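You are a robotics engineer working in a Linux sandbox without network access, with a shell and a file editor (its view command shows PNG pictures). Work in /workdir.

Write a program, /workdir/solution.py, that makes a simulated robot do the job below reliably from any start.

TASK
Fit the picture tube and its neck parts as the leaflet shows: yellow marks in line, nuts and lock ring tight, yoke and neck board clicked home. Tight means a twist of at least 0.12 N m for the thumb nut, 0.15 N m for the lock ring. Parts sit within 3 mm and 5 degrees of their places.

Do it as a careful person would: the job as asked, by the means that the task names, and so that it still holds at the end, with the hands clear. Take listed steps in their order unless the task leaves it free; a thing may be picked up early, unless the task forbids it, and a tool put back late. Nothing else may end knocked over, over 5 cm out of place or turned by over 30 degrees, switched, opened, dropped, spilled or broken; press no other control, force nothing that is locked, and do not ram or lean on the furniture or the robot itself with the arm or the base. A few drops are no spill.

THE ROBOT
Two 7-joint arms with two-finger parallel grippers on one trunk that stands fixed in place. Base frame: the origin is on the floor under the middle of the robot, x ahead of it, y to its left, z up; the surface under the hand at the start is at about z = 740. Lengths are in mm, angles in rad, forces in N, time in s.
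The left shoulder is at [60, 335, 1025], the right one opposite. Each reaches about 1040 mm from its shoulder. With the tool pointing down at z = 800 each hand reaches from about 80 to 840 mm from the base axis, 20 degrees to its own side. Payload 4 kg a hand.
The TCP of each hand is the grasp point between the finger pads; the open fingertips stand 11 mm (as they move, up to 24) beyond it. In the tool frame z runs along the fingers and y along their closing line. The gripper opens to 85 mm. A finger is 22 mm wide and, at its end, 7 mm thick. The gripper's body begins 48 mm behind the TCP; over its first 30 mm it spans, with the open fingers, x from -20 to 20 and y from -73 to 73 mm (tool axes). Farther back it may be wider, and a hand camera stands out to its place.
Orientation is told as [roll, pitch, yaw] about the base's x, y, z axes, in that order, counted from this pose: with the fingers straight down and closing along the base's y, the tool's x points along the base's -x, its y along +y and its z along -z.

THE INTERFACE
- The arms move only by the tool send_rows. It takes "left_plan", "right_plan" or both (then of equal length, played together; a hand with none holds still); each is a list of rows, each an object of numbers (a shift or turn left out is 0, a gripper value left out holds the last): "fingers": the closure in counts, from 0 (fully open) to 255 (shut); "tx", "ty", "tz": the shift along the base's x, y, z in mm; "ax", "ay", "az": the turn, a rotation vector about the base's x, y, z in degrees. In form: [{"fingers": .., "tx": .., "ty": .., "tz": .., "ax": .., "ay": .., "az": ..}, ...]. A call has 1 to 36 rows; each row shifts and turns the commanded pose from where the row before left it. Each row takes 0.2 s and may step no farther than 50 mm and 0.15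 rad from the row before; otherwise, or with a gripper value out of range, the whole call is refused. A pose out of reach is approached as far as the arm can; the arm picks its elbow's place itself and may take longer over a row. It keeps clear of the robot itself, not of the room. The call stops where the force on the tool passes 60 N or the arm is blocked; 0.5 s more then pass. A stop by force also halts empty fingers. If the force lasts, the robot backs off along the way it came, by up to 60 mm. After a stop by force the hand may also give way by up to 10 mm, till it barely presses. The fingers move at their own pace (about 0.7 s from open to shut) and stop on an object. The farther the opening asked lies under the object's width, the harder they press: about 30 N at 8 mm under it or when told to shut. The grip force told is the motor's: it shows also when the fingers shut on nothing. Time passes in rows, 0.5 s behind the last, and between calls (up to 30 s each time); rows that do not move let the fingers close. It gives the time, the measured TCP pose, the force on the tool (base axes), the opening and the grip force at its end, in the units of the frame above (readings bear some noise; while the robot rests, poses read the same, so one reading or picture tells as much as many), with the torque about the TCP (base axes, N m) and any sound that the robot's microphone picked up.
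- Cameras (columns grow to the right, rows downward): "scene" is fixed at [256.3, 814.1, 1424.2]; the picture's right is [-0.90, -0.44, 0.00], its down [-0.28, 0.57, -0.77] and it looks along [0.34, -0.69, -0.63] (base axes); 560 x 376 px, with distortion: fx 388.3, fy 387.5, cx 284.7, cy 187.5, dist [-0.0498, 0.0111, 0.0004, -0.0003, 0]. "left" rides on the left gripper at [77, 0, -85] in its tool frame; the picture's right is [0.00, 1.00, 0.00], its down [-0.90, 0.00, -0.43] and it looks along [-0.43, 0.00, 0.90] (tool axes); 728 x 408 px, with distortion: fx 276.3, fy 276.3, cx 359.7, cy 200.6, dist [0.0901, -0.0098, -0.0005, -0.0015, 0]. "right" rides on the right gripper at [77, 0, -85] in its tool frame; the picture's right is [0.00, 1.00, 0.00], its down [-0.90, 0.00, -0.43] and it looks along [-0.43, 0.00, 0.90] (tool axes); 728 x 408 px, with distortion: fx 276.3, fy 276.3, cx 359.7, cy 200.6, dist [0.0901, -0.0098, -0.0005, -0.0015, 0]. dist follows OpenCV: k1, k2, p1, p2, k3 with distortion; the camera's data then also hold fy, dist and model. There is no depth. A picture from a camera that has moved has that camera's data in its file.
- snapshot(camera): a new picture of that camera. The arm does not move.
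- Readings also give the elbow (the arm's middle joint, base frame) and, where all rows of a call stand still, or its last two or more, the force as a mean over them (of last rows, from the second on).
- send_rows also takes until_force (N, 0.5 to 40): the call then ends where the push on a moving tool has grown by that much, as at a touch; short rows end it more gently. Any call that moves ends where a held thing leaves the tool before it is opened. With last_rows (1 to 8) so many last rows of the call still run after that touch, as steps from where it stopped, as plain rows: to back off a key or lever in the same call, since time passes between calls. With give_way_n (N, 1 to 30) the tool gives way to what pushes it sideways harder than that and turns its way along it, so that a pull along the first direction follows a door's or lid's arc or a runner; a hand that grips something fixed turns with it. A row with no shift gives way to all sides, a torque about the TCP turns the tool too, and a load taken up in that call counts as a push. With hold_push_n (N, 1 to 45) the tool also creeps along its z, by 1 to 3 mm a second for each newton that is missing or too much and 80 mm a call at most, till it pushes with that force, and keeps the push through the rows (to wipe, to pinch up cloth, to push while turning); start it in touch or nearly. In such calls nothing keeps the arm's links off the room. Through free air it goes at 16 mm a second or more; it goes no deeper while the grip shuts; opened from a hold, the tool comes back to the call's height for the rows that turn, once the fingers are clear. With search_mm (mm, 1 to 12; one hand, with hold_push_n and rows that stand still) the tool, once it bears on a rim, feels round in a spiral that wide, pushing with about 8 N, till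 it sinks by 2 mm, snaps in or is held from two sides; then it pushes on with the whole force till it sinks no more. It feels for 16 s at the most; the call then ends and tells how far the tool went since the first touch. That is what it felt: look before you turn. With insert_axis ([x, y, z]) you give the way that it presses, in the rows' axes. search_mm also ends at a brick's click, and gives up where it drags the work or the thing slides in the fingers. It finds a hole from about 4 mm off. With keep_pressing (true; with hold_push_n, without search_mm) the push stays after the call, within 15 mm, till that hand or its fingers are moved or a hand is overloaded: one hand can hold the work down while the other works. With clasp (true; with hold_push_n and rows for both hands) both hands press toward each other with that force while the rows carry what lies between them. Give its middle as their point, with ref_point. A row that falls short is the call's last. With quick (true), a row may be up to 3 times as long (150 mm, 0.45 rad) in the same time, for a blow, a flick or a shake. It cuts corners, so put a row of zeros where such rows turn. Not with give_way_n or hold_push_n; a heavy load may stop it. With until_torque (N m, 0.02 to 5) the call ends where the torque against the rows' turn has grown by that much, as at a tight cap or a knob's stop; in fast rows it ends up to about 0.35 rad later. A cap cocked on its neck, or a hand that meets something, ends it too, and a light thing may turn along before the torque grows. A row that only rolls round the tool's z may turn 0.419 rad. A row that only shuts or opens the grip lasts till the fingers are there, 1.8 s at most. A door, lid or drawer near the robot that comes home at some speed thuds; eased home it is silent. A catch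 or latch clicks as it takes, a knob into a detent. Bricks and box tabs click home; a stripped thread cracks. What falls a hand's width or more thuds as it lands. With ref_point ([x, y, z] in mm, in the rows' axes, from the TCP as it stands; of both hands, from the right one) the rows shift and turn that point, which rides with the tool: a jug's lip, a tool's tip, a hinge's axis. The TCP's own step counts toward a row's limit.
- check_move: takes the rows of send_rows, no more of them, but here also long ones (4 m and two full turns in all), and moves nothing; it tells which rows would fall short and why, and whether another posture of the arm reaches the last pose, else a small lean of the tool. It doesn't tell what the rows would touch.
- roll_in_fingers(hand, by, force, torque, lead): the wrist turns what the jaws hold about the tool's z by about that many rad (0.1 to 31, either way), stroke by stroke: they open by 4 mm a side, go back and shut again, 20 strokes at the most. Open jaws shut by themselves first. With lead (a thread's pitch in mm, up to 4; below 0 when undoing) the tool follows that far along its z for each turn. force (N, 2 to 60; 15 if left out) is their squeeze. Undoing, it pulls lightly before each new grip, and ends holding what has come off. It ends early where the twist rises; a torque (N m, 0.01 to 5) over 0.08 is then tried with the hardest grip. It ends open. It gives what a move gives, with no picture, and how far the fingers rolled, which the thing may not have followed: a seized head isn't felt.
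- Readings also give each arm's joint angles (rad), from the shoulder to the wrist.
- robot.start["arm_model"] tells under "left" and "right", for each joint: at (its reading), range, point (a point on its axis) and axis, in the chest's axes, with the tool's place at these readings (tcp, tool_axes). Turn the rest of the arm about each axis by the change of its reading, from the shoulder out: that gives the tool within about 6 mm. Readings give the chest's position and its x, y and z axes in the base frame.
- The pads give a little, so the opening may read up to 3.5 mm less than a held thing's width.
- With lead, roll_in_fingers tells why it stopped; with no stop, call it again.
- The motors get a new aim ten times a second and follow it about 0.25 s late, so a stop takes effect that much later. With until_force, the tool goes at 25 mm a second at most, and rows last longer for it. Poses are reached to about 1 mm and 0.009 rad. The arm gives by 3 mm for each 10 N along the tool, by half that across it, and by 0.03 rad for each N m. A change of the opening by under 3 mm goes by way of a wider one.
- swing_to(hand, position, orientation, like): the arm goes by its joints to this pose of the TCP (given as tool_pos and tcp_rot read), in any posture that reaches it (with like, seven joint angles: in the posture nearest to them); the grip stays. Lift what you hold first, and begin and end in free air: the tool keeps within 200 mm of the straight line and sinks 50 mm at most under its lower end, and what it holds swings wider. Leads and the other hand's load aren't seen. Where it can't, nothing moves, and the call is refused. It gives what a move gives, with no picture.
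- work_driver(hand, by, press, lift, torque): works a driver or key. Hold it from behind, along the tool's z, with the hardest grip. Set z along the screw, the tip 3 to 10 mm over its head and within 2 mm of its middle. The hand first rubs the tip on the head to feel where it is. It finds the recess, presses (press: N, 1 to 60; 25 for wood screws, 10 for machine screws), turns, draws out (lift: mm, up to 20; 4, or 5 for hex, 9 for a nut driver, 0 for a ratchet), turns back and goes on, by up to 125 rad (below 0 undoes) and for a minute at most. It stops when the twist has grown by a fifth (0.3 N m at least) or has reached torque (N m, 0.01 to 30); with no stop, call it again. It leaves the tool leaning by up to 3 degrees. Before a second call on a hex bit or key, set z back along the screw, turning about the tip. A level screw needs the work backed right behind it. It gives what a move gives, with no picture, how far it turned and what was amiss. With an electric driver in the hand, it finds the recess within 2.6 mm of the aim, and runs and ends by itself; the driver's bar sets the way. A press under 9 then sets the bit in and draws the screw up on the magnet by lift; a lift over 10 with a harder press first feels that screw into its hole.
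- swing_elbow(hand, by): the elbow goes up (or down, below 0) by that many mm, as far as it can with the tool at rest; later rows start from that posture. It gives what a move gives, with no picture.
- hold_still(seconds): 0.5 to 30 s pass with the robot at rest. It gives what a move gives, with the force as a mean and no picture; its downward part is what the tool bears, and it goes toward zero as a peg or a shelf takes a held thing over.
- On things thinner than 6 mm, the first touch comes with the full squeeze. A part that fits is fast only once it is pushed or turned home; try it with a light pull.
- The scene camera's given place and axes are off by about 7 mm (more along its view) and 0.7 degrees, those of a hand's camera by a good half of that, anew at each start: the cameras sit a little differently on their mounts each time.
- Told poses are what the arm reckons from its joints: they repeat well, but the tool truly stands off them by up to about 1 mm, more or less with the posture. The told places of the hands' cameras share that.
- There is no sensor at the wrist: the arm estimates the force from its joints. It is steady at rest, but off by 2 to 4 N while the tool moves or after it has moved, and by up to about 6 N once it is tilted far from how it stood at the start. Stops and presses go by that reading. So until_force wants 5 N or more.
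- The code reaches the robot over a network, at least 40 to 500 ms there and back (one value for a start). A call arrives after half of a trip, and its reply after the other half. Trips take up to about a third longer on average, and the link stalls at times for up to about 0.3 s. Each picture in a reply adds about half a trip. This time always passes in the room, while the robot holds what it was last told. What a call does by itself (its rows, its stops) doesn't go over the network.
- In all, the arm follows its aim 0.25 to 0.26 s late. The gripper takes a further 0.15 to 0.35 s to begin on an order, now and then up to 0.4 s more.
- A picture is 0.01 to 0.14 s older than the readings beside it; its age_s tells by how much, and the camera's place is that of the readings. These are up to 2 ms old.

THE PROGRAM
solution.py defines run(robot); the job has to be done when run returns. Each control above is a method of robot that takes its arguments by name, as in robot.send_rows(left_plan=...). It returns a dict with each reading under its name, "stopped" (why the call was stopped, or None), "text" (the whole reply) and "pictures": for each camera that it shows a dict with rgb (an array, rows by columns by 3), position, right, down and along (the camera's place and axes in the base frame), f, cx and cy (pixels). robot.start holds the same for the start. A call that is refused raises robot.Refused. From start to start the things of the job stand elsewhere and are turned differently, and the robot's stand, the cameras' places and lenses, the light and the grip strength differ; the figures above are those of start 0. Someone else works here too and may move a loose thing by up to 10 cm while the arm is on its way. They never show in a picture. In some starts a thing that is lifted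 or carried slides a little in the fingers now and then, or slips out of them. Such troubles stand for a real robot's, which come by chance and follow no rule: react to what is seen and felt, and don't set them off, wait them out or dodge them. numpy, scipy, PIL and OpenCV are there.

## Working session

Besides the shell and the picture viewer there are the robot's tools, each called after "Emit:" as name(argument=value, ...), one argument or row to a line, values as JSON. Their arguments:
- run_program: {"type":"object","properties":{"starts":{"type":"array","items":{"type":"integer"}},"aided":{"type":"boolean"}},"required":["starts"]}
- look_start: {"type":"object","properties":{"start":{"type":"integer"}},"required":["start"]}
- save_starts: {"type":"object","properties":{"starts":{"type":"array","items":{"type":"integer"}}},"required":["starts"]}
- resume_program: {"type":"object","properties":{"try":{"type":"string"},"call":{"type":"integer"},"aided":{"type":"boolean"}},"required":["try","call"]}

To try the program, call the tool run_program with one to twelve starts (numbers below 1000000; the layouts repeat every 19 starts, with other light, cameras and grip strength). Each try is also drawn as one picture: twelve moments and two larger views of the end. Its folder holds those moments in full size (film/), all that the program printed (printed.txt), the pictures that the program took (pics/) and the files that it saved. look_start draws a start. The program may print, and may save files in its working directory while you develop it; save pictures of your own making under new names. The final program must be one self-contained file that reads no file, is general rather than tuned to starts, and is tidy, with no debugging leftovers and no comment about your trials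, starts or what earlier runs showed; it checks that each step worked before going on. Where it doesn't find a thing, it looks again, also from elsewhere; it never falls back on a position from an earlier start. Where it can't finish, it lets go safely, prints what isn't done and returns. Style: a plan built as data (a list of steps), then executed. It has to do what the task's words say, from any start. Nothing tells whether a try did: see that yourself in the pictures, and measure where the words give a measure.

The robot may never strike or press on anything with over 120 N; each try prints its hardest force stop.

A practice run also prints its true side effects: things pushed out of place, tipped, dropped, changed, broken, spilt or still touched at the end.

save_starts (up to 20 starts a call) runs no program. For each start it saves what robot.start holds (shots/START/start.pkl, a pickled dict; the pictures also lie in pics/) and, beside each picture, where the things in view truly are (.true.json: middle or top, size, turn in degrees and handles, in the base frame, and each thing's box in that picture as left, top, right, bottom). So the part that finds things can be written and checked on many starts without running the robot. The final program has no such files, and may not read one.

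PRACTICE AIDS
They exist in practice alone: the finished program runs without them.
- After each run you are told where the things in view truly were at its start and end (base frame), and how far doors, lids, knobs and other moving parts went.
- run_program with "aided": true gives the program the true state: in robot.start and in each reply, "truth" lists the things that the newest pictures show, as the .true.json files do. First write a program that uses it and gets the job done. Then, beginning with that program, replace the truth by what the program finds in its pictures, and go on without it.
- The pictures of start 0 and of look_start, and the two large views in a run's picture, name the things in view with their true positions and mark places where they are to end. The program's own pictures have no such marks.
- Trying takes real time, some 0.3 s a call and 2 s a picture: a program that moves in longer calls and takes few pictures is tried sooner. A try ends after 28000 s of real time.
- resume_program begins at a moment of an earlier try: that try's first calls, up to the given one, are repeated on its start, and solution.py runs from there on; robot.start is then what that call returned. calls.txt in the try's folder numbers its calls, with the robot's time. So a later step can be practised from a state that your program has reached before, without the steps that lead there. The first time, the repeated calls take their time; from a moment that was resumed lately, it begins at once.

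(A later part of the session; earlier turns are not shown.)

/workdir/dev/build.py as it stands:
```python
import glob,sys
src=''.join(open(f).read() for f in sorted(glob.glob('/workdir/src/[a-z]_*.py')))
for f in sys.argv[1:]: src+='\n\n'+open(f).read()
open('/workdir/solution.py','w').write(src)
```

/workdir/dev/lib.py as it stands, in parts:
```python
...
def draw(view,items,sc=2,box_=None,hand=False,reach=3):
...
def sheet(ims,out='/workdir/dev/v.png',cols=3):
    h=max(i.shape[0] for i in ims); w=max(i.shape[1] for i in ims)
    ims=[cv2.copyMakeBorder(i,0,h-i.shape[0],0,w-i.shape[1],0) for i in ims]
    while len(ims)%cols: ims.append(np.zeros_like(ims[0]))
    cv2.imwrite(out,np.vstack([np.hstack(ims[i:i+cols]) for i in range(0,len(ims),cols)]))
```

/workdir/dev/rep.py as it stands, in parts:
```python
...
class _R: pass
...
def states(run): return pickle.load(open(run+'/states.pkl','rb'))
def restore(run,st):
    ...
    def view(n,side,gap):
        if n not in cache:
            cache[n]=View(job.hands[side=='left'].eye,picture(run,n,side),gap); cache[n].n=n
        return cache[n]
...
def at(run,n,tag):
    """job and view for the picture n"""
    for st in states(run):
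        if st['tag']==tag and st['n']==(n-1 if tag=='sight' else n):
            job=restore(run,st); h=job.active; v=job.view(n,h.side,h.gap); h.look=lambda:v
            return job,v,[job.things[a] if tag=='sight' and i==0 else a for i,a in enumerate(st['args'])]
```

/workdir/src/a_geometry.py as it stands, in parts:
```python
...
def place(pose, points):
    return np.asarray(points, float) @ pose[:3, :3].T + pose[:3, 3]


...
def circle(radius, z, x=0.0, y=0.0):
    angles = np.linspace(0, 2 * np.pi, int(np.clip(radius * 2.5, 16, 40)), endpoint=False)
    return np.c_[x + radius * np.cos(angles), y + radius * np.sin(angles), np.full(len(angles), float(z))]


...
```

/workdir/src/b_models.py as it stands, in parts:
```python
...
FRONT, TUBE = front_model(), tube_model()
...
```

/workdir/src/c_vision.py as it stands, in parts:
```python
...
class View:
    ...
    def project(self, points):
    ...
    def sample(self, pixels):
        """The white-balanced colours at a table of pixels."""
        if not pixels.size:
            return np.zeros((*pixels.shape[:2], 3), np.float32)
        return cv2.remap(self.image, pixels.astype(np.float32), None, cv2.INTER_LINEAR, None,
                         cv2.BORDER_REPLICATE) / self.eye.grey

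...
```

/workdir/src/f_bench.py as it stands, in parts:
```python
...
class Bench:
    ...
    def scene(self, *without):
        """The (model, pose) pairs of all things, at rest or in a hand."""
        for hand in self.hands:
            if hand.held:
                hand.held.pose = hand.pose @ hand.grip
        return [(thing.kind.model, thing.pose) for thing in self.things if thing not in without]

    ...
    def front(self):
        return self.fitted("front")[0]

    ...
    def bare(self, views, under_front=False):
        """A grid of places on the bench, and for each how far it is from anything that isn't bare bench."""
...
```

Emit:
run_program(
  starts=[20,44],
  aided=true,
)

```text
start 20: the program ran to its end; ended at 331 s after 183 calls; force stops 0; side effects: none; picture: runs/019_start20/film.png
truly, at the start (base frame, mm): television front middle [748.0, 35.0, 760.0], turned 68.0 degrees; picture tube middle [740.0, 337.0, 846.0], turned 45.0 degrees; purple magnet ring middle [591.0, -206.0, 758.0], turned 80.0 degrees; purple magnet ring middle [649.0, -304.0, 758.0], turned -100.0 degrees; white magnet ring middle [530.0, -206.0, 758.0], turned 92.0 degrees; white magnet ring middle [590.0, -304.0, 758.0], turned -88.0 degrees; green magnet ring middle [531.0, -304.0, 758.0], turned -76.0 degrees; green magnet ring middle [649.0, -206.0, 758.0], turned 104.0 degrees; thumb nut middle [516.0, 14.0, 749.0], turned 32.0 degrees; thumb nut middle [593.0, 118.0, 749.0], turned 163.0 degrees; thumb nut middle [506.0, 173.0, 749.0], turned -63.0 degrees; thumb nut middle [542.0, 59.0, 749.0], turned -58.0 degrees; deflection yoke middle [639.0, -385.0, 777.0], turned -18.0 degrees; lock ring middle [735.0, -357.0, 751.0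], turned 105.0 degrees; neck board middle [551.0, -40.0, 754.0], turned 174.0 degrees; tube board middle [664.0, 318.0, 747.0], turned -95.0 degrees
truly, at the end (base frame, mm): television front middle [747.0, 36.0, 760.0], turned 68.0 degrees; picture tube middle [739.0, 12.0, 839.0], turned 68.0 degrees; purple magnet ring middle [591.0, -206.0, 758.0], turned 80.0 degrees; purple magnet ring middle [649.0, -304.0, 758.0], turned -100.0 degrees; white magnet ring middle [530.0, -206.0, 758.0], turned 92.0 degrees; white magnet ring middle [590.0, -304.0, 758.0], turned -88.0 degrees; green magnet ring middle [531.0, -304.0, 758.0], turned -76.0 degrees; green magnet ring middle [649.0, -206.0, 758.0], turned 104.0 degrees; thumb nut middle [649.0, -38.0, 782.0], turned 15.0 degrees; thumb nut middle [708.0, 110.0, 782.0], turned 176.0 degrees; thumb nut middle [827.0, 63.0, 782.0], turned 14.0 degrees; thumb nut middle [768.0, -86.0, 782.0], turned -82.0 degrees; deflection yoke middle [639.0, -385.0, 777.0], turned -18.0 degrees; lock ring middle [735.0, -357.0, 751.0], turned 105.0 degrees; neck board middle [551.0, -40.0, 754.0], turned 174.0 degrees; pilot bulb middle [750.0, 510.0, 765.0], turned -90.0 degrees
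nut 3: the nut slipped from the fingers
front within reach: there is no room to bring the front within reach
front within reach: there is no room to bring the front within reach
front within reach: there is no room to bring the front within reach
front within reach: there is no room to bring the front within reach
front within reach: there is no room to bring the front within reach
front within reach: there is no room to bring the front within reach
Not done: front within reach (draw_near), nut 1 (tighten), nut 2 (tighten), nut 3 (tighten), nut 4 (tighten), yoke (fit_part), purple ring 1 (fit_part), purple ring 2 (fit_part), white ring 1 (fit_part), white ring 2 (fit_part), green ring 1 (fit_part), green ring 2 (fit_part), lock ring (fit_part), lock ring (tighten), neck board (fit_part)
calls 183 time 331.4 cpu 32

start 44: the program ran to its end; ended at 994 s after 407 calls; force stops 0; side effects: none; picture: runs/019_start44/film.png
truly, at the start (base frame, mm): television front middle [426.0, -107.0, 760.0], turned 93.0 degrees; picture tube middle [536.0, 230.0, 846.0], turned -78.0 degrees; purple magnet ring middle [391.0, -306.0, 758.0], turned 80.0 degrees; purple magnet ring middle [449.0, -404.0, 758.0], turned -100.0 degrees; white magnet ring middle [330.0, -306.0, 758.0], turned 92.0 degrees; white magnet ring middle [390.0, -404.0, 758.0], turned -88.0 degrees; green magnet ring middle [331.0, -404.0, 758.0], turned -76.0 degrees; green magnet ring middle [449.0, -306.0, 758.0], turned 104.0 degrees; thumb nut middle [356.0, 99.0, 747.0], turned 100.0 degrees; thumb nut middle [405.0, 289.0, 757.0], turned -170.0 degrees; thumb nut middle [423.0, 54.0, 749.0], turned -78.0 degrees; thumb nut middle [641.0, 32.0, 749.0], turned 156.0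 degrees; deflection yoke middle [622.0, -209.0, 777.0], turned -180.0 degrees; lock ring middle [467.0, -482.0, 746.0], turned -160.0 degrees; neck board middle [567.0, -465.0, 754.0], turned -20.0 degrees; ring board middle [460.0, -355.0, 749.0], turned -90.0 degrees
truly, at the end (base frame, mm): television front middle [425.0, -105.0, 760.0], turned 93.0 degrees; picture tube middle [427.0, -131.0, 839.0], turned 93.0 degrees; purple magnet ring middle [425.0, -126.0, 864.0], turned 113.0 degrees; purple magnet ring middle [423.0, -131.0, 868.0], turned 175.0 degrees; white magnet ring middle [424.0, -135.0, 872.0], turned -128.0 degrees; white magnet ring middle [598.0, -35.0, 742.0], turned -60.0 degrees; green magnet ring middle [331.0, -404.0, 758.0], turned -76.0 degrees; green magnet ring middle [449.0, -306.0, 758.0], turned 104.0 degrees; thumb nut middle [495.0, -206.0, 777.0], turned -28.0 degrees; thumb nut middle [367.0, -214.0, 777.0], turned 109.0 degrees; thumb nut middle [358.0, -54.0, 777.0], turned -117.0 degrees; thumb nut middle [486.0, -46.0, 777.0], turned 132.0 degrees; deflection yoke middle [427.0, -131.0, 863.0], turned 93.0 degrees; lock ring middle [467.0, -482.0, 746.0], turned -160.0 degrees; neck board middle [567.0, -465.0, 754.0], turned -20.0 degrees; cartridge fuse middle [550.0, 500.0, 764.0], turned -90.0 degrees
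white ring 2: the white ring doesn't sit in the fingers as it should
white ring 2: the white ring doesn't sit in the fingers as it should
white ring 2: the white ring isn't where it was
white ring 2: the white ring isn't where it was
white ring 2: the white ring isn't where it was
white ring 2: the white ring isn't where it was
Not done: white ring 2 (fit_part), green ring 1 (fit_part), green ring 2 (fit_part), lock ring (fit_part), lock ring (tighten), neck board (fit_part)
calls 407 time 993.6 cpu 57
```

```bash
cd /workdir; grep -v '^   #' runs/019_start20/log.txt | cut -c1-220 | sed -n '1,20p;/STEP nut 3/,$p' | head -90
```

```text
   survey 
      front [748.9  35.4 759. ] y68.0 t0.1 | err [ 0.9  0.4 -1. ] dy-0 truetilt 0 foot 740.0
      tube [739.1 338.3 845.3] y45.0 t0.0 | err [-0.9  1.3 -0.7] dy-0 truetilt 0 foot 754.0
      yoke [ 639.6 -385.3  776.8] y-17.7 t0.0 | err [ 0.6 -0.3 -0.2] dy0 truetilt 0 foot 740.0
      neck board [551.3 -39.7 753.9] y174.2 t0.0 | err [ 0.3  0.3 -0.1] dy0 truetilt 0 foot 740.0
      purple ring [ 591.1 -205.3  759. ] y80.1 t0.0 | err [0.1 0.7 1. ] dy0 truetilt 0 foot 756.0
      purple ring [ 650.1 -304.2  758. ] y-100.3 t0.0 | err [ 1.1 -0.2 -0. ] dy-0 truetilt 0 foot 756.0
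      white ring [ 590.5 -304.3  758.6] y-88.6 t0.0 | err [ 0.5 -0.3  0.6] dy-1 truetilt 0 foot 756.0
      white ring [ 530.  -204.7  760.1] y91.4 t0.0 | err [-0.   1.3  2.1] dy-1 truetilt 0 foot 756.0
      green ring [ 649.4 -205.4  758.6] y104.4 t0.0 | err [0.4 0.6 0.6] dy0 truetilt 0 foot 756.0
      green ring [ 531.3 -304.2  757.4] y-76.9 t0.0 | err [ 0.3 -0.2 -0.6] dy-1 truetilt 0 foot 756.0
      lock ring [ 735.9 -356.8  751.5] y-88.2 t16.9 | err [0.9 0.2 0.5] dy0 truetilt 15 foot 739.0
      nut [592.6 119.6 749. ] y-0.0 t0.0 | err [-0.4  1.6  0. ] dy-0 truetilt 0 foot 740.0
      nut [504.9 174.  749. ] y0.0 t0.0 | err [-1.1  1.   0. ] dy0 truetilt 0 foot 740.0
      nut [541.6  60.2 749. ] y0.0 t0.0 | err [-0.4  1.2  0. ] dy0 truetilt 0 foot 740.0
      nut [516.1  14.7 749. ] y0.0 t0.0 | err [0.1 0.7 0. ] dy-0 truetilt 0 foot 740.0
      [(array([162. , 158.9, 151.1], dtype=float32), array([ 3.9, -0.5, -5.5]), array([-0.2,  0.1,  0.2])), (array([180.5, 172.9, 159.5], dtype=float32), array([ 5.7, -0.2,  1.5]), array([-0.2, -0.1, -0. ]))] cpu16.7
STEP tube fit_part #30 t52
   choose left direct=True lean 16 heading 129>184 strain 0.00 0.33 cpu0.2
   sight @33 tube [739.2 338.5 845.6] y45.0 t0.0 | err [-0.8  1.5 -0.4] dy0 truetilt 0 foot 754.0 moved [0.4 0.1] 0.84(c0.90 e0.85) 0.69(c0.91 e0.51) 0.43(c0.67 e0.29) cpu1.2
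STEP nut 3 fit_part #93 t157
   choose left direct=True lean 24 heading 112>195 strain 0.05 0.42 cpu0.1
   sight @96 nut [515.5  15.2 749. ] y-0.0 t0.0 | err [-0.5  1.2  0. ] dy-0 truetilt 0 foot 740.0 moved [0.8 0. ] 0.93(c0.94 e0.98) 0.92(c0.93 e0.97) 0.62(c0.83 e0.49) 0.72(c0.78 e0.87) cpu0.6
   choose left direct=True lean 24 heading 112>195 strain 0.05 0.42 cpu0.1
   sight @98 nut [515.2  15.1 749. ] y-0.0 t0.0 | err [-0.8  1.1  0. ] dy-0 truetilt 0 foot 740.0 moved [0.3 0. ] 0.96(c0.99 e0.94) 0.96(c0.98 e0.95) 0.92(c0.97 e0.90) 0.61(c0.79 e0.53) cpu0.4
   grasp
   put
   put SETBACK the nut slipped from the fingers @102  (np.float64(0.9407407407407408), 135)
   choose left direct=True lean 24 heading 109>195 strain 0.29 0.42 cpu0.1
   sight @104 nut [505.  173.7 749. ] y-0.0 t0.0 | err [-1.   0.7  0. ] dy0 truetilt 0 foot 740.0 moved [0.3 0. ] 0.91(c0.92 e0.98) 0.91(c0.92 e0.98) 0.82(c0.89 e0.84) 0.62(c0.86 e0.45) cpu0.6
   choose left direct=True lean 24 heading 109>195 strain 0.29 0.42 cpu0.1
   sight @106 nut [505.1 173.6 749. ] y-0.0 t0.0 | err [-0.9  0.6  0. ] dy0 truetilt 0 foot 740.0 moved [0.2 0. ] 0.95(c0.99 e0.93) 0.96(c0.99 e0.93) 0.90(c0.95 e0.89) 0.66(c0.88 e0.49) cpu0.5
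   grasp
   put
   check_held @111 nut [830.2  61.9 810. ] y67.9 t0.4 | err [0.2 0.9 0. ] dy0 truetilt 1 foot 801.0 change [ 0.4  0.5 -0.1] [0.1 0.6 0. ] 0.76(c0.87 e0.75) cpu0.1
   check_work @111 front [748.   36.3 759.4] y68.0 t0.1 | err [ 0.   1.3 -0.6] dy0 truetilt 0 foot 740.0 change [-1.2  1.  -0.5] [0.1 0.  0.1] e0.87 n140 cpu0.0
   check_held @114 nut [827.5  64.1 793.7] y67.8 t0.7 | err [ 0.5  1.1 -0.3] dy0 truetilt 1 foot 785.0 change [-0.   0.  -0.2] [-0.   0.2  0. ] 0.81(c0.92 e0.76) cpu0.1
   check_work @114 front [748.2  35.8 759.5] y68.0 t0.1 | err [ 0.2  0.8 -0.5] dy0 truetilt 0 foot 740.0 change [ 0.1 -0.5  0.1] [-0. -0. -0.] e0.88 n121 cpu0.0
   check_work @123 front [746.9  36.4 759.5] y68.4 t0.1 | err [-0.1  0.4 -0.5] dy0 truetilt 0 foot 740.0 change [-1.1  0.5  0.1] [ 0.  -0.   0.4] e0.78 n69 cpu0.0
   check_seated @123 nut [826.6  64.1 781.9] y68.4 t0.1 | err [-0.4  1.1 -0.1] dy0 truetilt 0 foot 773.0 0.97(c0.98 e0.96) off [0.1 0.1] turned 0.0 cpu0.1
STEP nut 4 fit_part #123 t209
   seek
   choose left direct=True lean 35 heading 291>280 strain 0.83 0.00 cpu0.1
   sight @127 nut [474.1 -15.6 748.2] y-144.9 t90.0 | err [-0.9  0.4  1.2] dy-0 truetilt 90 foot 737.0 moved [7.5 7.9] 0.45(c0.61 e0.49) 0.74(c0.87 e0.69) 0.52(c0.77 e0.37) cpu0.3
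   choose left direct=True lean 35 heading 285>280 strain 0.92 0.00 cpu0.1
   sight @129 nut [475.3 -15.1 748.2] y40.1 t90.0 | err [0.3 0.9 1.2] dy0 truetilt 90 foot 737.0 moved [ 16.7 175. ] 0.72(c0.90 e0.60) 0.91(c0.94 e0.93) 0.51(c0.79 e0.28) 0.53(c0.77 e0.38) cpu0.4
   choose left direct=True lean 55 heading 242>274 strain 0.00 0.28 cpu0.1
   sight @131 nut [475.3 -15.3 748.2] y40.7 t90.0 | err [0.3 0.7 1.2] dy0 truetilt 90 foot 737.0 moved [0.3 0.6] 0.94(c0.96 e0.95) 0.94(c0.96 e0.95) 0.51(c0.76 e0.35) cpu0.4
   grasp
   put
   check_held @137 nut [648.6 -37.1 809.5] y38.6 t0.1 | err [-0.4  0.9  0.5] dy0 truetilt 1 foot 800.0 change [0.5 1.  0. ] [ 0.  -0.3  0. ] 0.87(c0.90 e0.95) cpu0.1
   check_work @137 front [747.3  36.5 759. ] y68.3 t0.3 | err [ 0.3  0.5 -1. ] dy0 truetilt 0 foot 740.0 change [ 0.3  0.1 -0.4] [-0.2  0.3 -0.1] e0.91 n131 cpu0.1
   check_held @139 nut [649.3 -36.4 794.8] y38.6 t0.2 | err [0.3 0.6 0.8] dy0 truetilt 1 foot 785.0 change [-0.2  0.3 -0.1] [ 0.  -0.2 -0. ] 0.85(c0.90 e0.87) cpu0.1
   check_work @139 front [747.   36.7 759.5] y68.3 t0.4 | err [ 0.   0.7 -0.5] dy0 truetilt 0 foot 740.0 change [-0.3  0.2  0.5] [-0.   0.1 -0. ] e0.96 n193 cpu0.1
   check_work @146 front [747.2  36.9 759.3] y68.3 t0.3 | err [ 0.2  0.9 -0.7] dy0 truetilt 0 foot 740.0 change [ 0.2  0.2 -0.1] [-0.1 -0.1  0. ] e0.97 n203 cpu0.1
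   check_seated @146 nut [648.9 -36.7 782.4] y38.3 t0.3 | err [-0.1  1.3  0.4] dy0 truetilt 0 foot 773.0 0.91(c0.93 e0.96) off [0.4 0.2] turned -0.0 cpu0.2
STEP front within reach draw_near #146 t245
```

```bash
cd /workdir && grep -v '^   #' runs/019_start44/log.txt | cut -c1-220 | sed -n '/STEP white ring 2/,$p'; sed -n '/STEP white ring 2/,$p' runs/019_start44/log.txt | grep '^   #' | cut -c1-200 | head -30
```

```text
STEP white ring 2 fit_part #364 t914
   choose right direct=True lean 0 heading 139>120 strain 0.55 0.00 cpu0.2
   sight @367 white ring [ 390.1 -404.1  760.2] y-87.6 t0.0 | err [ 0.1 -0.1  2.2] dy0 truetilt 0 foot 756.0 moved [0.5 0.7] 0.88(c0.96 e0.82) 0.88(c0.96 e0.82) cpu0.4
   choose right direct=True lean 0 heading 140>120 strain 0.55 0.00 cpu0.2
   sight @369 white ring [ 390.  -403.9  759. ] y-88.0 t0.0 | err [0.  0.1 1. ] dy-0 truetilt 0 foot 756.0 moved [1.2 0.4] 0.78(c0.92 e0.71) 0.78(c0.92 e0.70) cpu0.3
   grasp
   put
   check_held SETBACK the white ring doesn't sit in the fingers as it should @376 0.45(c0.65 e0.37) 0.45(c0.70 e0.27) (np.float64(0.26785714285714285), 168)
   put SETBACK the white ring doesn't sit in the fingers as it should @376  (np.float64(0.26785714285714285), 168)
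   choose right direct=True lean 0 heading 120>120 strain 0.00 0.00 cpu0.0
   put
   check_held @377 white ring [ 428.7 -134.   943.9] y-66.9 t0.6 | err [-0.3  1.   0.9] dy0 truetilt 1 foot 941.0 change [-0.5 -0.  -0.1] [0.2 0.3 0.1] 0.56(c0.74 e0.51) 0.55(c0.77 e0.41) cpu0.1
   check_work @377 tube [ 426.8 -129.9  838.9] y93.2 t0.2 | err [-0.2  1.1 -0.1] dy0 truetilt 0 foot 746.0 change [-1.   0.9  0.8] [ 0.1 -0.2 -0. ] e0.72 n314 cpu0.1
   check_held SETBACK the white ring doesn't sit in the fingers as it should @380 0.35(c0.54 e0.32) 0.41(c0.61 e0.36) (np.float64(0.35537190082644626), 121)
   put SETBACK the white ring doesn't sit in the fingers as it should @380  (np.float64(0.35537190082644626), 121)
   set_down
   choose right direct=True lean 0 heading 78>72 strain 0.00 0.00 cpu0.1
   sight @386 white ring [596.9 -33.9 742. ] y-60.5 t0.0 | err [-1.1  1.1  0. ] dy-0 truetilt 0 foot 740.0 moved [1.6 0.5] 0.97(c0.97 e1.00) 0.96(c0.96 e0.99) cpu0.1
   choose right direct=True lean 0 heading 78>72 strain 0.00 0.00 cpu0.1
   sight SETBACK the white ring isn't where it was @388 0.36(c0.69 e0.05) 0.23(c0.47 e0.00) 0.00(c0.00 e0.00) 0.34(c0.67 e0.03) (np.float64(0.030120481927710843), 166)
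   seek
   choose right direct=True lean 0 heading 78>72 strain 0.00 0.00 cpu0.1
   sight @392 white ring [597.7 -34.3 743.5] y-60.5 t0.0 | err [-0.3  0.7  1.5] dy-1 truetilt 0 foot 740.0 moved [1.5 0.1] 0.98(c0.99 e0.98) 0.98(c0.99 e0.99) cpu0.3
   choose right direct=True lean 0 heading 78>72 strain 0.00 0.00 cpu0.1
   sight SETBACK the white ring isn't where it was @394 0.33(c0.63 e0.07) 0.36(c0.71 e0.01) 0.37(c0.70 e0.04) 0.35(c0.62 e0.13) (np.float64(0.13043478260869565), 46)
   seek
   choose right direct=True lean 0 heading 78>72 strain 0.00 0.00 cpu0.1
   sight @398 white ring [597.7 -34.  743.5] y-60.5 t0.0 | err [-0.3  1.   1.5] dy-0 truetilt 0 foot 740.0 moved [1.5 0. ] 0.99(c0.99 e1.00) 0.99(c0.99 e1.00) cpu0.3
   choose right direct=True lean 0 heading 78>72 strain 0.00 0.00 cpu0.1
   sight SETBACK the white ring isn't where it was @400 0.41(c0.72 e0.15) 0.37(c0.65 e0.13) 0.35(c0.69 e0.02) 0.00(c0.00 e0.29) (np.float64(0.2857142857142857), 21)
   seek
   choose right direct=True lean 0 heading 77>72 strain 0.00 0.00 cpu0.1
   sight @404 white ring [597.7 -34.3 743.7] y-60.7 t0.0 | err [-0.3  0.7  1.7] dy-1 truetilt 0 foot 740.0 moved [1.8 0.3] 0.96(c0.97 e0.99) 0.96(c0.97 e0.98) cpu0.3
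   choose right direct=True lean 0 heading 78>72 strain 0.00 0.00 cpu0.1
   sight SETBACK the white ring isn't where it was @406 0.36(c0.71 e0.02) 0.23(c0.46 e0.00) 0.35(c0.70 e0.01) 0.39(c0.75 e0.05) (np.float64(0.045454545454545456), 132)
   #365 920.3 send_ l n18 [ 46.1 631.4 116.6  -6.6   5.7  76.4]  -> [ 471.   498.6 1080.6] [ 0.1 -0.2 92.1] F[0.  1.1 1.1] T[-0.17, 0.07, -0.1] g56.0/0 q[-13  18  14  78  -4  84 114]  
   #366 924.8 send_ r n19 [ -80.6   94.3 -218.4   -0.2   -0.3  -99.8] f74  -> [ 389.5 -405.   862.5] [  0.   -0.2 168.1] F[ 0.8 -1.9  0.5] T[0.2, 0.04, 0.02] g60.8/0 q[  4  21  22 122 -12  39  14]  
   #368 928.7 send_ r n8 [  0.4   5.3 -68.3  -0.1  -0.2 -39.7] f86  -> [ 390.9 -399.9  793.6] [  0.1   0.1 128.5] F[-0.1 -0.2 -0.6] T[0.2, -0.25, -0.12] g56.8/0 q[  6  31  24 127 -27  27 -12]  
   #370 930.1 send_ r n1 [-1.   0.5 -0.7  0.  -0.  -0. ]  -> [ 389.9 -399.4  792.4] [  0.1   0.1 128.5] F[ 0.2 -1.3  1. ] T[0.34, -0.21, -0.06] g56.8/0 q[  6  31  23 127 -27  27 -12]  
   #371 931.4 send_ r n3 [ -0.  -0. -13.   0.  -0.  -0.] {'until_force': 8} -> [ 388.9 -399.7  779.6] [  0.2   0.1 128.5] F[ 1.2 -2.2  1.4] T[0.27, 0.03, -0.04] g56.8/0 q[  4  33  21 127 -28  24 -11] 
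   #372 932.2 send_ r n1 [ 1.   0.3 -0.2  0.  -0.   0. ]  -> [ 390.3 -399.1  780. ] [  0.1   0.1 128.5] F[ 0.  -2.2  1.3] T[0.24, -0.11, -0.01] g56.8/0 q[  4  33  22 127 -28  24 -11]  
   #373 933.5 send_ r n1 [0 0 0 0 0 0] f157  -> [ 390.2 -399.1  780. ] [  0.1   0.1 128.5] F[-0.1 -2.3  1.1] T[0.26, -0.11, 0.0] g41.6/19 q[  4  33  22 127 -28  24 -11]  
   #374 935.0 send_ r n4 [ 0.  0. 25.  0. -0. -0.]  -> [ 390.8 -399.7  804.3] [  0.1   0.2 128.5] F[ 0.7 -0.7 -1.6] T[0.13, 0.03, -0.27] g41.6/18 q[  7  29  25 126 -25  29 -14]  
   #375 939.1 send_ r n17 [ 36.8 268.8 161.    0.1   0.2  21.2]  -> [ 427.4 -129.9  965.1] [ -0.1  -0.1 149.5] F[-0.2 -1.6  1.3] T[0.19, -0.23, 0.0] g41.6/19 q[ 44  20  21  99  -8  63 -51]  
   #378 940.9 send_ r n1 [-0.7 -0.1  1.1 -0.4 -0.5  0.1]  -> [ 427.1 -130.3  966.6] [ -0.2   0.4 149.5] F[-0.5 -1.9 -0.1] T[0.25, -0.29, 0.01] g41.6/19 q[ 44  19  21  99  -8  62 -51]  
   #379 943.1 send_ r n8 [ -0.3   0.3 -37.2   0.    0.    0. ] {'until_force': 7} -> [ 426.9 -130.2  928.5] [ -0.2   0.4 149.5] F[ 0.6 -0.9  1.2] T[0.0, -0.09, 0.14] g41.6/18 q[ 43  22  20 103  -9  56
   #381 947.8 send_ r n16 [ 168.4  100.4 -140.4   -0.4    0.1    6.9]  -> [595.2 -30.5 787.6] [  0.4   0.6 156.4] F[ 0.5 -1.   0. ] T[0.23, -0.16, -0.04] g41.6/19 q[ 37  56  16  67 -15  59 -43]  
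   #382 950.7 send_ r n10 [  0.    0.  -28.4   0.    0.    0. ] {'until_force': 6} -> [595.7 -30.6 764.2] [  0.4   0.6 156.4] F[ 0.9 -1.7  0.3] T[0.09, 0.0, 0.0] g41.6/19 q[ 37  58  16  68 -15  57 -43
   #383 952.0 send_ r n1 [0 0 0 0 0 0] f86  -> [595.7 -30.7 764.2] [  0.4   0.6 156.4] F[ 0.8 -1.4 -0.2] T[0.07, -0.04, 0.01] g56.8/0 q[ 37  58  16  68 -15  57 -43]  
   #384 952.9 send_ r n1 [ 0.  0. 19.  0.  0.  0.]  -> [595.1 -30.4 783.1] [  0.4   0.6 156.4] F[ 1.1 -1.4  0.6] T[0.16, -0.12, -0.09] g56.8/0 q[ 37  56  16  67 -15  58 -44]  
   #385 954.3 send_ r n3 [ 2.6 -4.4 62.1  0.6  0.4 -7.1] f74  -> [598.3 -34.7 845.6] [ -0.1   0.  149.4] F[-0.6 -0.3  0.1] T[-0.04, -0.25, -0.13] g59.5/0 q[ 37  52  18  64 -16  66 -50]  
   #387 957.1 send_ r n8 [ -3.6   4.7 -69.6  -0.1   0.1 -41.9] f86  -> [594.8 -29.5 776.1] [  0.   -0.1 107.6] F[-0.1 -1.7  0.7] T[0.21, -0.24, -0.03] g56.8/0 q[ 41  58  25  68 -25  60 -86]  
   #389 960.7 send_ r n8 [ -3.7  -7.6 243.9  -0.1  -0.   11.8] f0  -> [ 590.6  -36.9 1019. ] [  0.1   0.1 119.5] F[ 0.6 -1.8 -0.5] T[0.21, -0.13, -0.09] g84.8/0 q[ 39  45  28  47 -19  92 -80]  
   #391 963.6 send_ r n8 [   7.2    3.  -174.9    0.2   -0.    29.8] f74  -> [598.4 -34.6 844.2] [ -0.2   0.  149.2] F[ 0.  -1.2  0.8] T[0.16, -0.21, -0.12] g59.5/0 q[ 37  52  19  64 -17  66 -49]  
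   #393 966.7 send_ r n8 [ -2.9   4.2 -66.7  -0.2   0.2 -41.7] f86  -> [595.  -30.9 777.1] [  0.1   0.  107.2] F[ 0.7 -1.5  0.6] T[0.31, -0.18, -0.21] g56.8/0 q[ 42  58  28  67 -28  61 -85]  
   #395 970.1 send_ r n8 [ -3.5  -6.9 242.9   0.   -0.1  12.1] f0  -> [ 591.5  -37.6 1020.9] [ -0.1   0.  119.4] F[-0.5 -0.7  1.1] T[-0.12, -0.23, -0.08] g84.8/0 q[ 39  45  28  46 -20  92 -80]  
   #397 973.1 send_ r n8 [   6.3    3.8 -176.9   -0.1    0.1   29.9] f74  -> [598.1 -33.3 844.8] [  0.2  -0.1 149.4] F[ 0.5 -1.1  0.8] T[0.17, -0.23, 0.02] g59.5/0 q[ 39  53  22  64 -19  67 -48]  
   #399 976.2 send_ r n8 [ -2.6   3.1 -67.3   0.1  -0.3 -41.8] f86  -> [595.4 -31.3 777.1] [  0.1   0.1 107.4] F[ 0.1 -1.2 -0.9] T[0.28, -0.25, -0.11] g56.8/0 q[ 43  58  29  67 -28  61 -84]  
   #401 979.6 send_ r n8 [ -4.   -6.3 242.9   0.2  -0.1  12. ] f0  -> [ 591.6  -36.5 1020.1] [ -0.1   0.2 119.3] F[ 0.5 -0.5 -0.3] T[0.17, -0.14, -0.03] g84.8/0 q[ 40  45  31  47 -21  92 -79]  
   #403 982.9 send_ r n9 [   6.1    2.7 -176.1    0.1    0.2   30.1] f74  -> [597.5 -34.3 843.7] [  0.   -0.4 149.6] F[ 0.6 -1.6  0.5] T[0.4, -0.21, -0.12] g60.8/0 q[ 39  53  24  64 -21  67 -46]  
   #405 986.0 send_ r n8 [ -2.    3.9 -66.   -0.3  -0.3 -42.3] f86  -> [595.2 -30.8 777.2] [ -0.2   0.1 107.2] F[-0.2 -1.5 -0.4] T[0.16, -0.23, 0.03] g56.8/0 q[ 44  59  31  68 -30  61 -83]  
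   #407 993.6 send_ r n29 [-125.2 -469.2  302.8   -0.3    0.3  160.7]  -> [ 470.  -499.1 1080.3] [  0.3   0.4 -91.8] F[ 0.7 -0.8  1. ] T[0.23, -0.02, -0.13] g56.8/0 q[-12  18  16  79  -5  84 116]  
```

View /workdir/runs/019_start20/film.png

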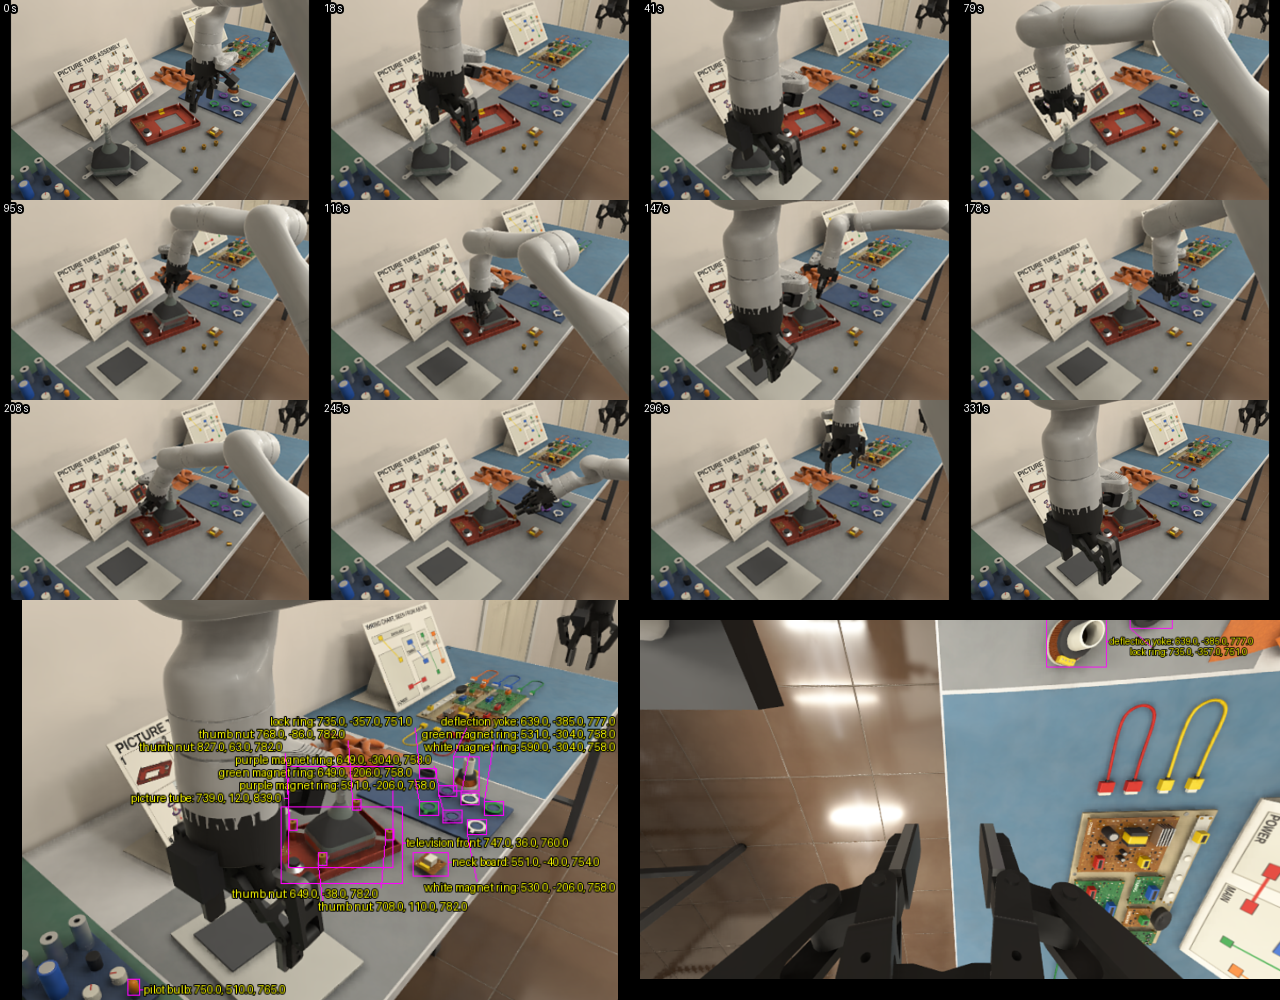

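```bash
cd /workdir && cat dev/lib.py | head -60; grep snapshot runs/019_start20/calls.txt | tail -20 | head -4; cat > /tmp/b.py <<'EOF'
exec(open('/workdir/dev/rep.py').read())
run='/workdir/runs/019_start20'
st=[s for s in states(run) if s['tag']=='step'][-1]
job=restore(run,st)
ns=[int(l.split()[0]) for l in open(run+'/calls.txt') if 'snapshot' in l and int(l.split()[0])>146][:3]
views=[job.view(n,job.active.side,85) for n in ns]
places,free=job.bare(views,under_front=True)
im=cv2.resize(cv2.cvtColor(np.clip(free*8,0,255).astype(np.uint8),cv2.COLOR_GRAY2RGB),None,fx=4,fy=4,interpolation=cv2.INTER_NEAREST)
for p in place(job.front.pose,FRONT.points[::7]): cv2.circle(im,tuple(((p[:2]-places[0,0,:2])/5*4).astype(int)),1,(255,0,0),-1)
a=np.concatenate([cv2.resize(v.image.astype(np.uint8),(476,266)) for v in views]+[np.zeros((2,476,3),np.uint8)],0)
cv2.imwrite('/workdir/dev/v.png',np.concatenate([im,a],1)[:,:,::-1])
EOF
python3 dev/build.py; python3 /tmp/b.py
```

```text
import pickle,glob,json,sys,time,numpy as np
np.set_printoptions(suppress=True,precision=2,linewidth=200)
for _f in sorted(glob.glob('/workdir/src/[a-z]_*.py')): exec(compile(open(_f).read(),_f,'exec'))
def draw(view,items,sc=2,box_=None,hand=False,reach=3):
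    im=np.clip(view.image/view.eye.grey*140,0,255).astype(np.uint8)[:,:,::-1]
    if box_ is None and items:
        q=np.concatenate([view.project(place(p,m.corners)) for m,p in items]); lo=np.clip(q.min(0)-12,0,[700,380]).astype(int); hi=np.clip(q.max(0)+12,lo+20,[728,408]).astype(int); box_=[*lo,*hi]
    if box_ is None: box_=[0,0,728,408]
    im=im[box_[1]:box_[3],box_[0]:box_[2]]
    if sc>20: sc=sc/max(im.shape[:2])
    im=cv2.resize(im,None,fx=sc,fy=sc,interpolation=cv2.INTER_CUBIC)
    f=lambda q:tuple(np.round(((q-box_[:2])+.5)*sc-.5).astype(int))
    for m,p in items:
        l=outline(view,m,p,by_hand=not hand); q,w=trace(l,reach)
        for a,b,c in zip(view.project(l.points),q,w): cv2.circle(im,f(a),1,(0,255,0) if c>0 and np.linalg.norm(a-b)<1 else (0,255,255) if c>0 else (255,0,255),-1)
    return im
def sheet(ims,out='/workdir/dev/v.png',cols=3):
    h=max(i.shape[0] for i in ims); w=max(i.shape[1] for i in ims)
    ims=[cv2.copyMakeBorder(i,0,h-i.shape[0],0,w-i.shape[1],0) for i in ims]
    while len(ims)%cols: ims.append(np.zeros_like(ims[0]))
    cv2.imwrite(out,np.vstack([np.hstack(ims[i:i+cols]) for i in range(0,len(ims),cols)]))
139 238.6 s snapshot
146 245.2 s snapshot
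148 252.0 s snapshot
150 255.5 s snapshot
```

View /workdir/dev/v.png

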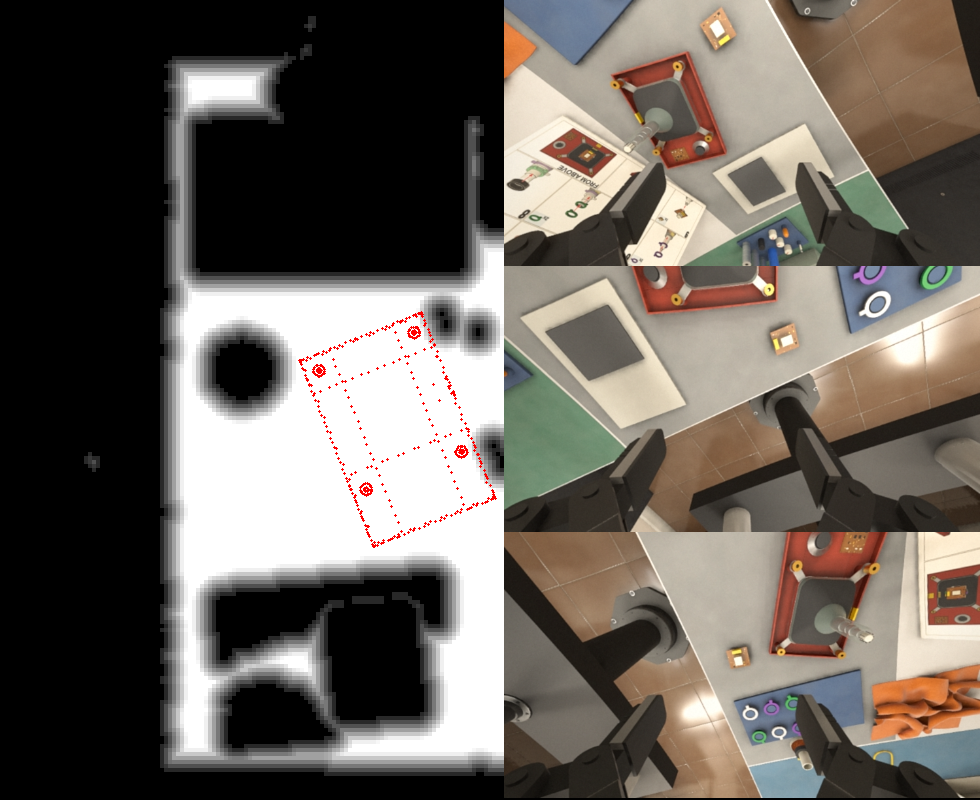

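```bash
cd /workdir && cat > /tmp/b.py <<'EOF'
exec(open('/workdir/dev/rep.py').read())
run='/workdir/runs/019_start44'
ims=[]
for n in (376,380):
    job,v,a=at(run,n,'held'); job.scene(); th=job.active.held
    ims.append(draw(v,[(th.kind.model,th.pose)],500)); print(v.eye.grey)
    q=v.project(place(th.pose,circle(18,4))); print(v.sample(q[None])[0][::3].round(2).tolist())
for n in (369,386,388,394):
    job,v,a=at(run,n,'sight'); th=a[0]
    ims.append(draw(v,[(th.kind.model,th.pose)],500))
    q=v.project(place(th.pose,circle(18,4))); print(n,v.sample(q[None])[0][::5].round(2).tolist(), v.sample(v.project(place(th.pose,circle(8,0)))[None])[0][::8].round(2).tolist())
sheet(ims)
EOF
python3 /tmp/b.py; grep -v '^   #' runs/019_start44/log.txt | grep -E "white ring|STEP" | cut -c1-220 | head -34
```

```text
[137.93 132.16 124.58]
[[1.0800000429153442, 1.059999942779541, 1.0099999904632568], [1.3799999952316284, 1.3600000143051147, 1.340000033378601], [1.309999942779541, 1.2999999523162842, 1.2799999713897705], [1.2699999809265137, 1.25, 1.2100000381469727], [1.0, 1.0, 0.9800000190734863], [0.9300000071525574, 0.9100000262260437, 0.8799999952316284], [1.1200000047683716, 1.1100000143051147, 1.090000033378601], [1.2699999809265137, 1.25, 1.2400000095367432], [1.309999942779541, 1.2999999523162842, 1.2599999904632568], [1.2999999523162842, 1.309999942779541, 1.2699999809265137], [1.2799999713897705, 1.2699999809265137, 1.2599999904632568], [0.5600000023841858, 0.550000011920929, 0.5199999809265137], [0.5400000214576721, 0.5199999809265137, 0.47999998927116394], [0.9700000286102295, 0.949999988079071, 0.8999999761581421]]
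[137.93 132.16 124.58]
[[1.0800000429153442, 1.0700000524520874, 1.0199999809265137], [1.3300000429153442, 1.2999999523162842, 1.2799999713897705], [0.9800000190734863, 0.949999988079071, 0.8799999952316284], [1.0399999618530273, 1.0199999809265137, 0.9800000190734863], [1.0399999618530273, 1.0299999713897705, 1.0], [0.9700000286102295, 0.9800000190734863, 0.9300000071525574], [1.1699999570846558, 1.1799999475479126, 1.149999976158142], [1.1100000143051147, 1.1399999856948853, 1.100000023841858], [1.190000057220459, 1.159999966621399, 1.0800000429153442], [0.9599999785423279, 0.9700000286102295, 0.949999988079071], [1.3200000524520874, 1.3200000524520874, 1.2899999618530273], [0.5699999928474426, 0.5600000023841858, 0.5199999809265137], [0.5299999713897705, 0.5099999904632568, 0.4699999988079071], [0.9800000190734863, 0.949999988079071, 0.8899999856948853]]
369 [[1.2300000190734863, 1.2100000381469727, 1.1799999475479126], [1.3799999952316284, 1.3700000047683716, 1.340000033378601], [1.340000033378601, 1.3200000524520874, 1.2799999713897705], [1.3799999952316284, 1.3600000143051147, 1.3200000524520874], [1.3799999952316284, 1.350000023841858, 1.3200000524520874], [1.340000033378601, 1.3300000429153442, 1.2999999523162842], [1.2999999523162842, 1.2899999618530273, 1.2599999904632568], [1.2400000095367432, 1.2300000190734863, 1.2100000381469727]] [[0.4699999988079071, 0.5699999928474426, 0.75], [0.4699999988079071, 0.5600000023841858, 0.7300000190734863], [0.4399999976158142, 0.5199999809265137, 0.6700000166893005]]
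386 [[1.2599999904632568, 1.2300000190734863, 1.2000000476837158], [1.2100000381469727, 1.2000000476837158, 1.159999966621399], [1.2100000381469727, 1.1799999475479126, 1.1399999856948853], [1.2100000381469727, 1.190000057220459, 1.1399999856948853], [1.2400000095367432, 1.2400000095367432, 1.1699999570846558], [1.25, 1.2300000190734863, 1.190000057220459], [1.2200000286102295, 1.190000057220459, 1.149999976158142], [1.2899999618530273, 1.25, 1.2200000286102295]] [[0.6499999761581421, 0.6399999856948853, 0.6600000262260437], [0.6399999856948853, 0.6499999761581421, 0.6299999952316284], [0.6600000262260437, 0.6600000262260437, 0.6600000262260437]]
388 [[1.2000000476837158, 1.2000000476837158, 1.1399999856948853], [1.100000023841858, 1.0800000429153442, 1.0399999618530273], [1.0499999523162842, 1.0099999904632568, 0.9700000286102295], [1.0099999904632568, 0.9900000095367432, 0.9399999976158142], [0.9100000262260437, 0.8700000047683716, 0.8100000023841858], [0.8899999856948853, 0.8600000143051147, 0.7900000214576721], [1.059999942779541, 1.0399999618530273, 0.9900000095367432], [1.2000000476837158, 1.1699999570846558, 1.1299999952316284]] [[0.550000011920929, 0.550000011920929, 0.5299999713897705], [0.5699999928474426, 0.5600000023841858, 0.5600000023841858], [0.5400000214576721, 0.550000011920929, 0.5299999713897705]]
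394 [[1.1699999570846558, 1.1399999856948853, 1.100000023841858], [1.0499999523162842, 1.0399999618530273, 0.9900000095367432], [1.0099999904632568, 1.0, 0.949999988079071], [0.9399999976158142, 0.9200000166893005, 0.8600000143051147], [0.8500000238418579, 0.8199999928474426, 0.7799999713897705], [0.8999999761581421, 0.8700000047683716, 0.8100000023841858], [1.0199999809265137, 1.0199999809265137, 0.949999988079071], [1.1399999856948853, 1.1200000047683716, 1.0800000429153442]] [[0.5899999737739563, 0.5799999833106995, 0.5899999737739563], [0.5400000214576721, 0.5600000023841858, 0.5299999713897705], [0.5299999713897705, 0.5400000214576721, 0.5299999713897705]]
      white ring [ 329.9 -306.3  757.3] y91.9 t0.0 | err [-0.1 -0.3 -0.7] dy-0 truetilt 0 foot 756.0
      white ring [ 390.4 -403.9  760.4] y-88.4 t0.0 | err [0.4 0.1 2.4] dy-0 truetilt 0 foot 756.0
STEP tube fit_part #30 t63
STEP nut 1 fit_part #50 t117
STEP nut 2 fit_part #70 t148
STEP nut 3 fit_part #90 t186
STEP nut 4 fit_part #109 t212
STEP front within reach draw_near #127 t245
STEP nut 1 tighten #127 t245
STEP nut 2 tighten #159 t350
STEP nut 3 tighten #194 t485
STEP nut 4 tighten #236 t620
STEP yoke fit_part #277 t757
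STEP purple ring 1 fit_part #301 t803
STEP purple ring 2 fit_part #317 t829
STEP white ring 1 fit_part #338 t870
   sight @341 white ring [ 330.1 -305.9  757.5] y92.4 t0.0 | err [ 0.1  0.1 -0.5] dy0 truetilt 0 foot 756.0 moved [0.5 0.5] 0.94(c0.98 e0.91) 0.94(c0.98 e0.90) cpu0.5
   sight @343 white ring [ 330.3 -305.9  756.8] y91.3 t0.0 | err [ 0.3  0.1 -1.2] dy-1 truetilt 0 foot 756.0 moved [0.7 1.1] 0.75(c0.87 e0.73) 0.74(c0.87 e0.70) cpu0.4
   check_held @354 white ring [ 425.6 -133.7  944.8] y-125.2 t0.6 | err [ 1.6  0.3 -1.2] dy1 truetilt 0 foot 944.0 change [ 1.  -0.2 -0.4] [ 0.1 -0.6  1.3] 0.62(c0.80 e0.54) 0.63(c0.81 e0.56) cpu0.1
   check_held @357 white ring [ 425.4 -133.6  907.1] y-127.0 t0.3 | err [ 1.4  0.4 -1.9] dy1 truetilt 1 foot 907.0 change [0.4 0.1 0.1] [ 0.1 -0.5  0.2] 0.56(c0.74 e0.51) 0.56(c0.75 e0.51) cpu0.1
   check_seated @364 white ring [ 424.9 -134.5  871.9] y-126.8 t0.1 | err [ 0.9  0.5 -0.1] dy1 truetilt 0 foot 870.0 0.98(c0.98 e0.99) 0.75(c0.84 e0.78) 0.75(c0.86 e0.73) off [ 0.7 11.7] turned -0.3 cpu0.2
STEP white ring 2 fit_part #364 t914
   sight @367 white ring [ 390.1 -404.1  760.2] y-87.6 t0.0 | err [ 0.1 -0.1  2.2] dy0 truetilt 0 foot 756.0 moved [0.5 0.7] 0.88(c0.96 e0.82) 0.88(c0.96 e0.82) cpu0.4
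   sight @369 white ring [ 390.  -403.9  759. ] y-88.0 t0.0 | err [0.  0.1 1. ] dy-0 truetilt 0 foot 756.0 moved [1.2 0.4] 0.78(c0.92 e0.71) 0.78(c0.92 e0.70) cpu0.3
   check_held SETBACK the white ring doesn't sit in the fingers as it should @376 0.45(c0.65 e0.37) 0.45(c0.70 e0.27) (np.float64(0.26785714285714285), 168)
   put SETBACK the white ring doesn't sit in the fingers as it should @376  (np.float64(0.26785714285714285), 168)
   check_held @377 white ring [ 428.7 -134.   943.9] y-66.9 t0.6 | err [-0.3  1.   0.9] dy0 truetilt 1 foot 941.0 change [-0.5 -0.  -0.1] [0.2 0.3 0.1] 0.56(c0.74 e0.51) 0.55(c0.77 e0.41) cpu0.1
   check_held SETBACK the white ring doesn't sit in the fingers as it should @380 0.35(c0.54 e0.32) 0.41(c0.61 e0.36) (np.float64(0.35537190082644626), 121)
   put SETBACK the white ring doesn't sit in the fingers as it should @380  (np.float64(0.35537190082644626), 121)
   sight @386 white ring [596.9 -33.9 742. ] y-60.5 t0.0 | err [-1.1  1.1  0. ] dy-0 truetilt 0 foot 740.0 moved [1.6 0.5] 0.97(c0.97 e1.00) 0.96(c0.96 e0.99) cpu0.1
   sight SETBACK the white ring isn't where it was @388 0.36(c0.69 e0.05) 0.23(c0.47 e0.00) 0.00(c0.00 e0.00) 0.34(c0.67 e0.03) (np.float64(0.030120481927710843), 166)
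   sight @392 white ring [597.7 -34.3 743.5] y-60.5 t0.0 | err [-0.3  0.7  1.5] dy-1 truetilt 0 foot 740.0 moved [1.5 0.1] 0.98(c0.99 e0.98) 0.98(c0.99 e0.99) cpu0.3
   sight SETBACK the white ring isn't where it was @394 0.33(c0.63 e0.07) 0.36(c0.71 e0.01) 0.37(c0.70 e0.04) 0.35(c0.62 e0.13) (np.float64(0.13043478260869565), 46)
   sight @398 white ring [597.7 -34.  743.5] y-60.5 t0.0 | err [-0.3  1.   1.5] dy-0 truetilt 0 foot 740.0 moved [1.5 0. ] 0.99(c0.99 e1.00) 0.99(c0.99 e1.00) cpu0.3
```

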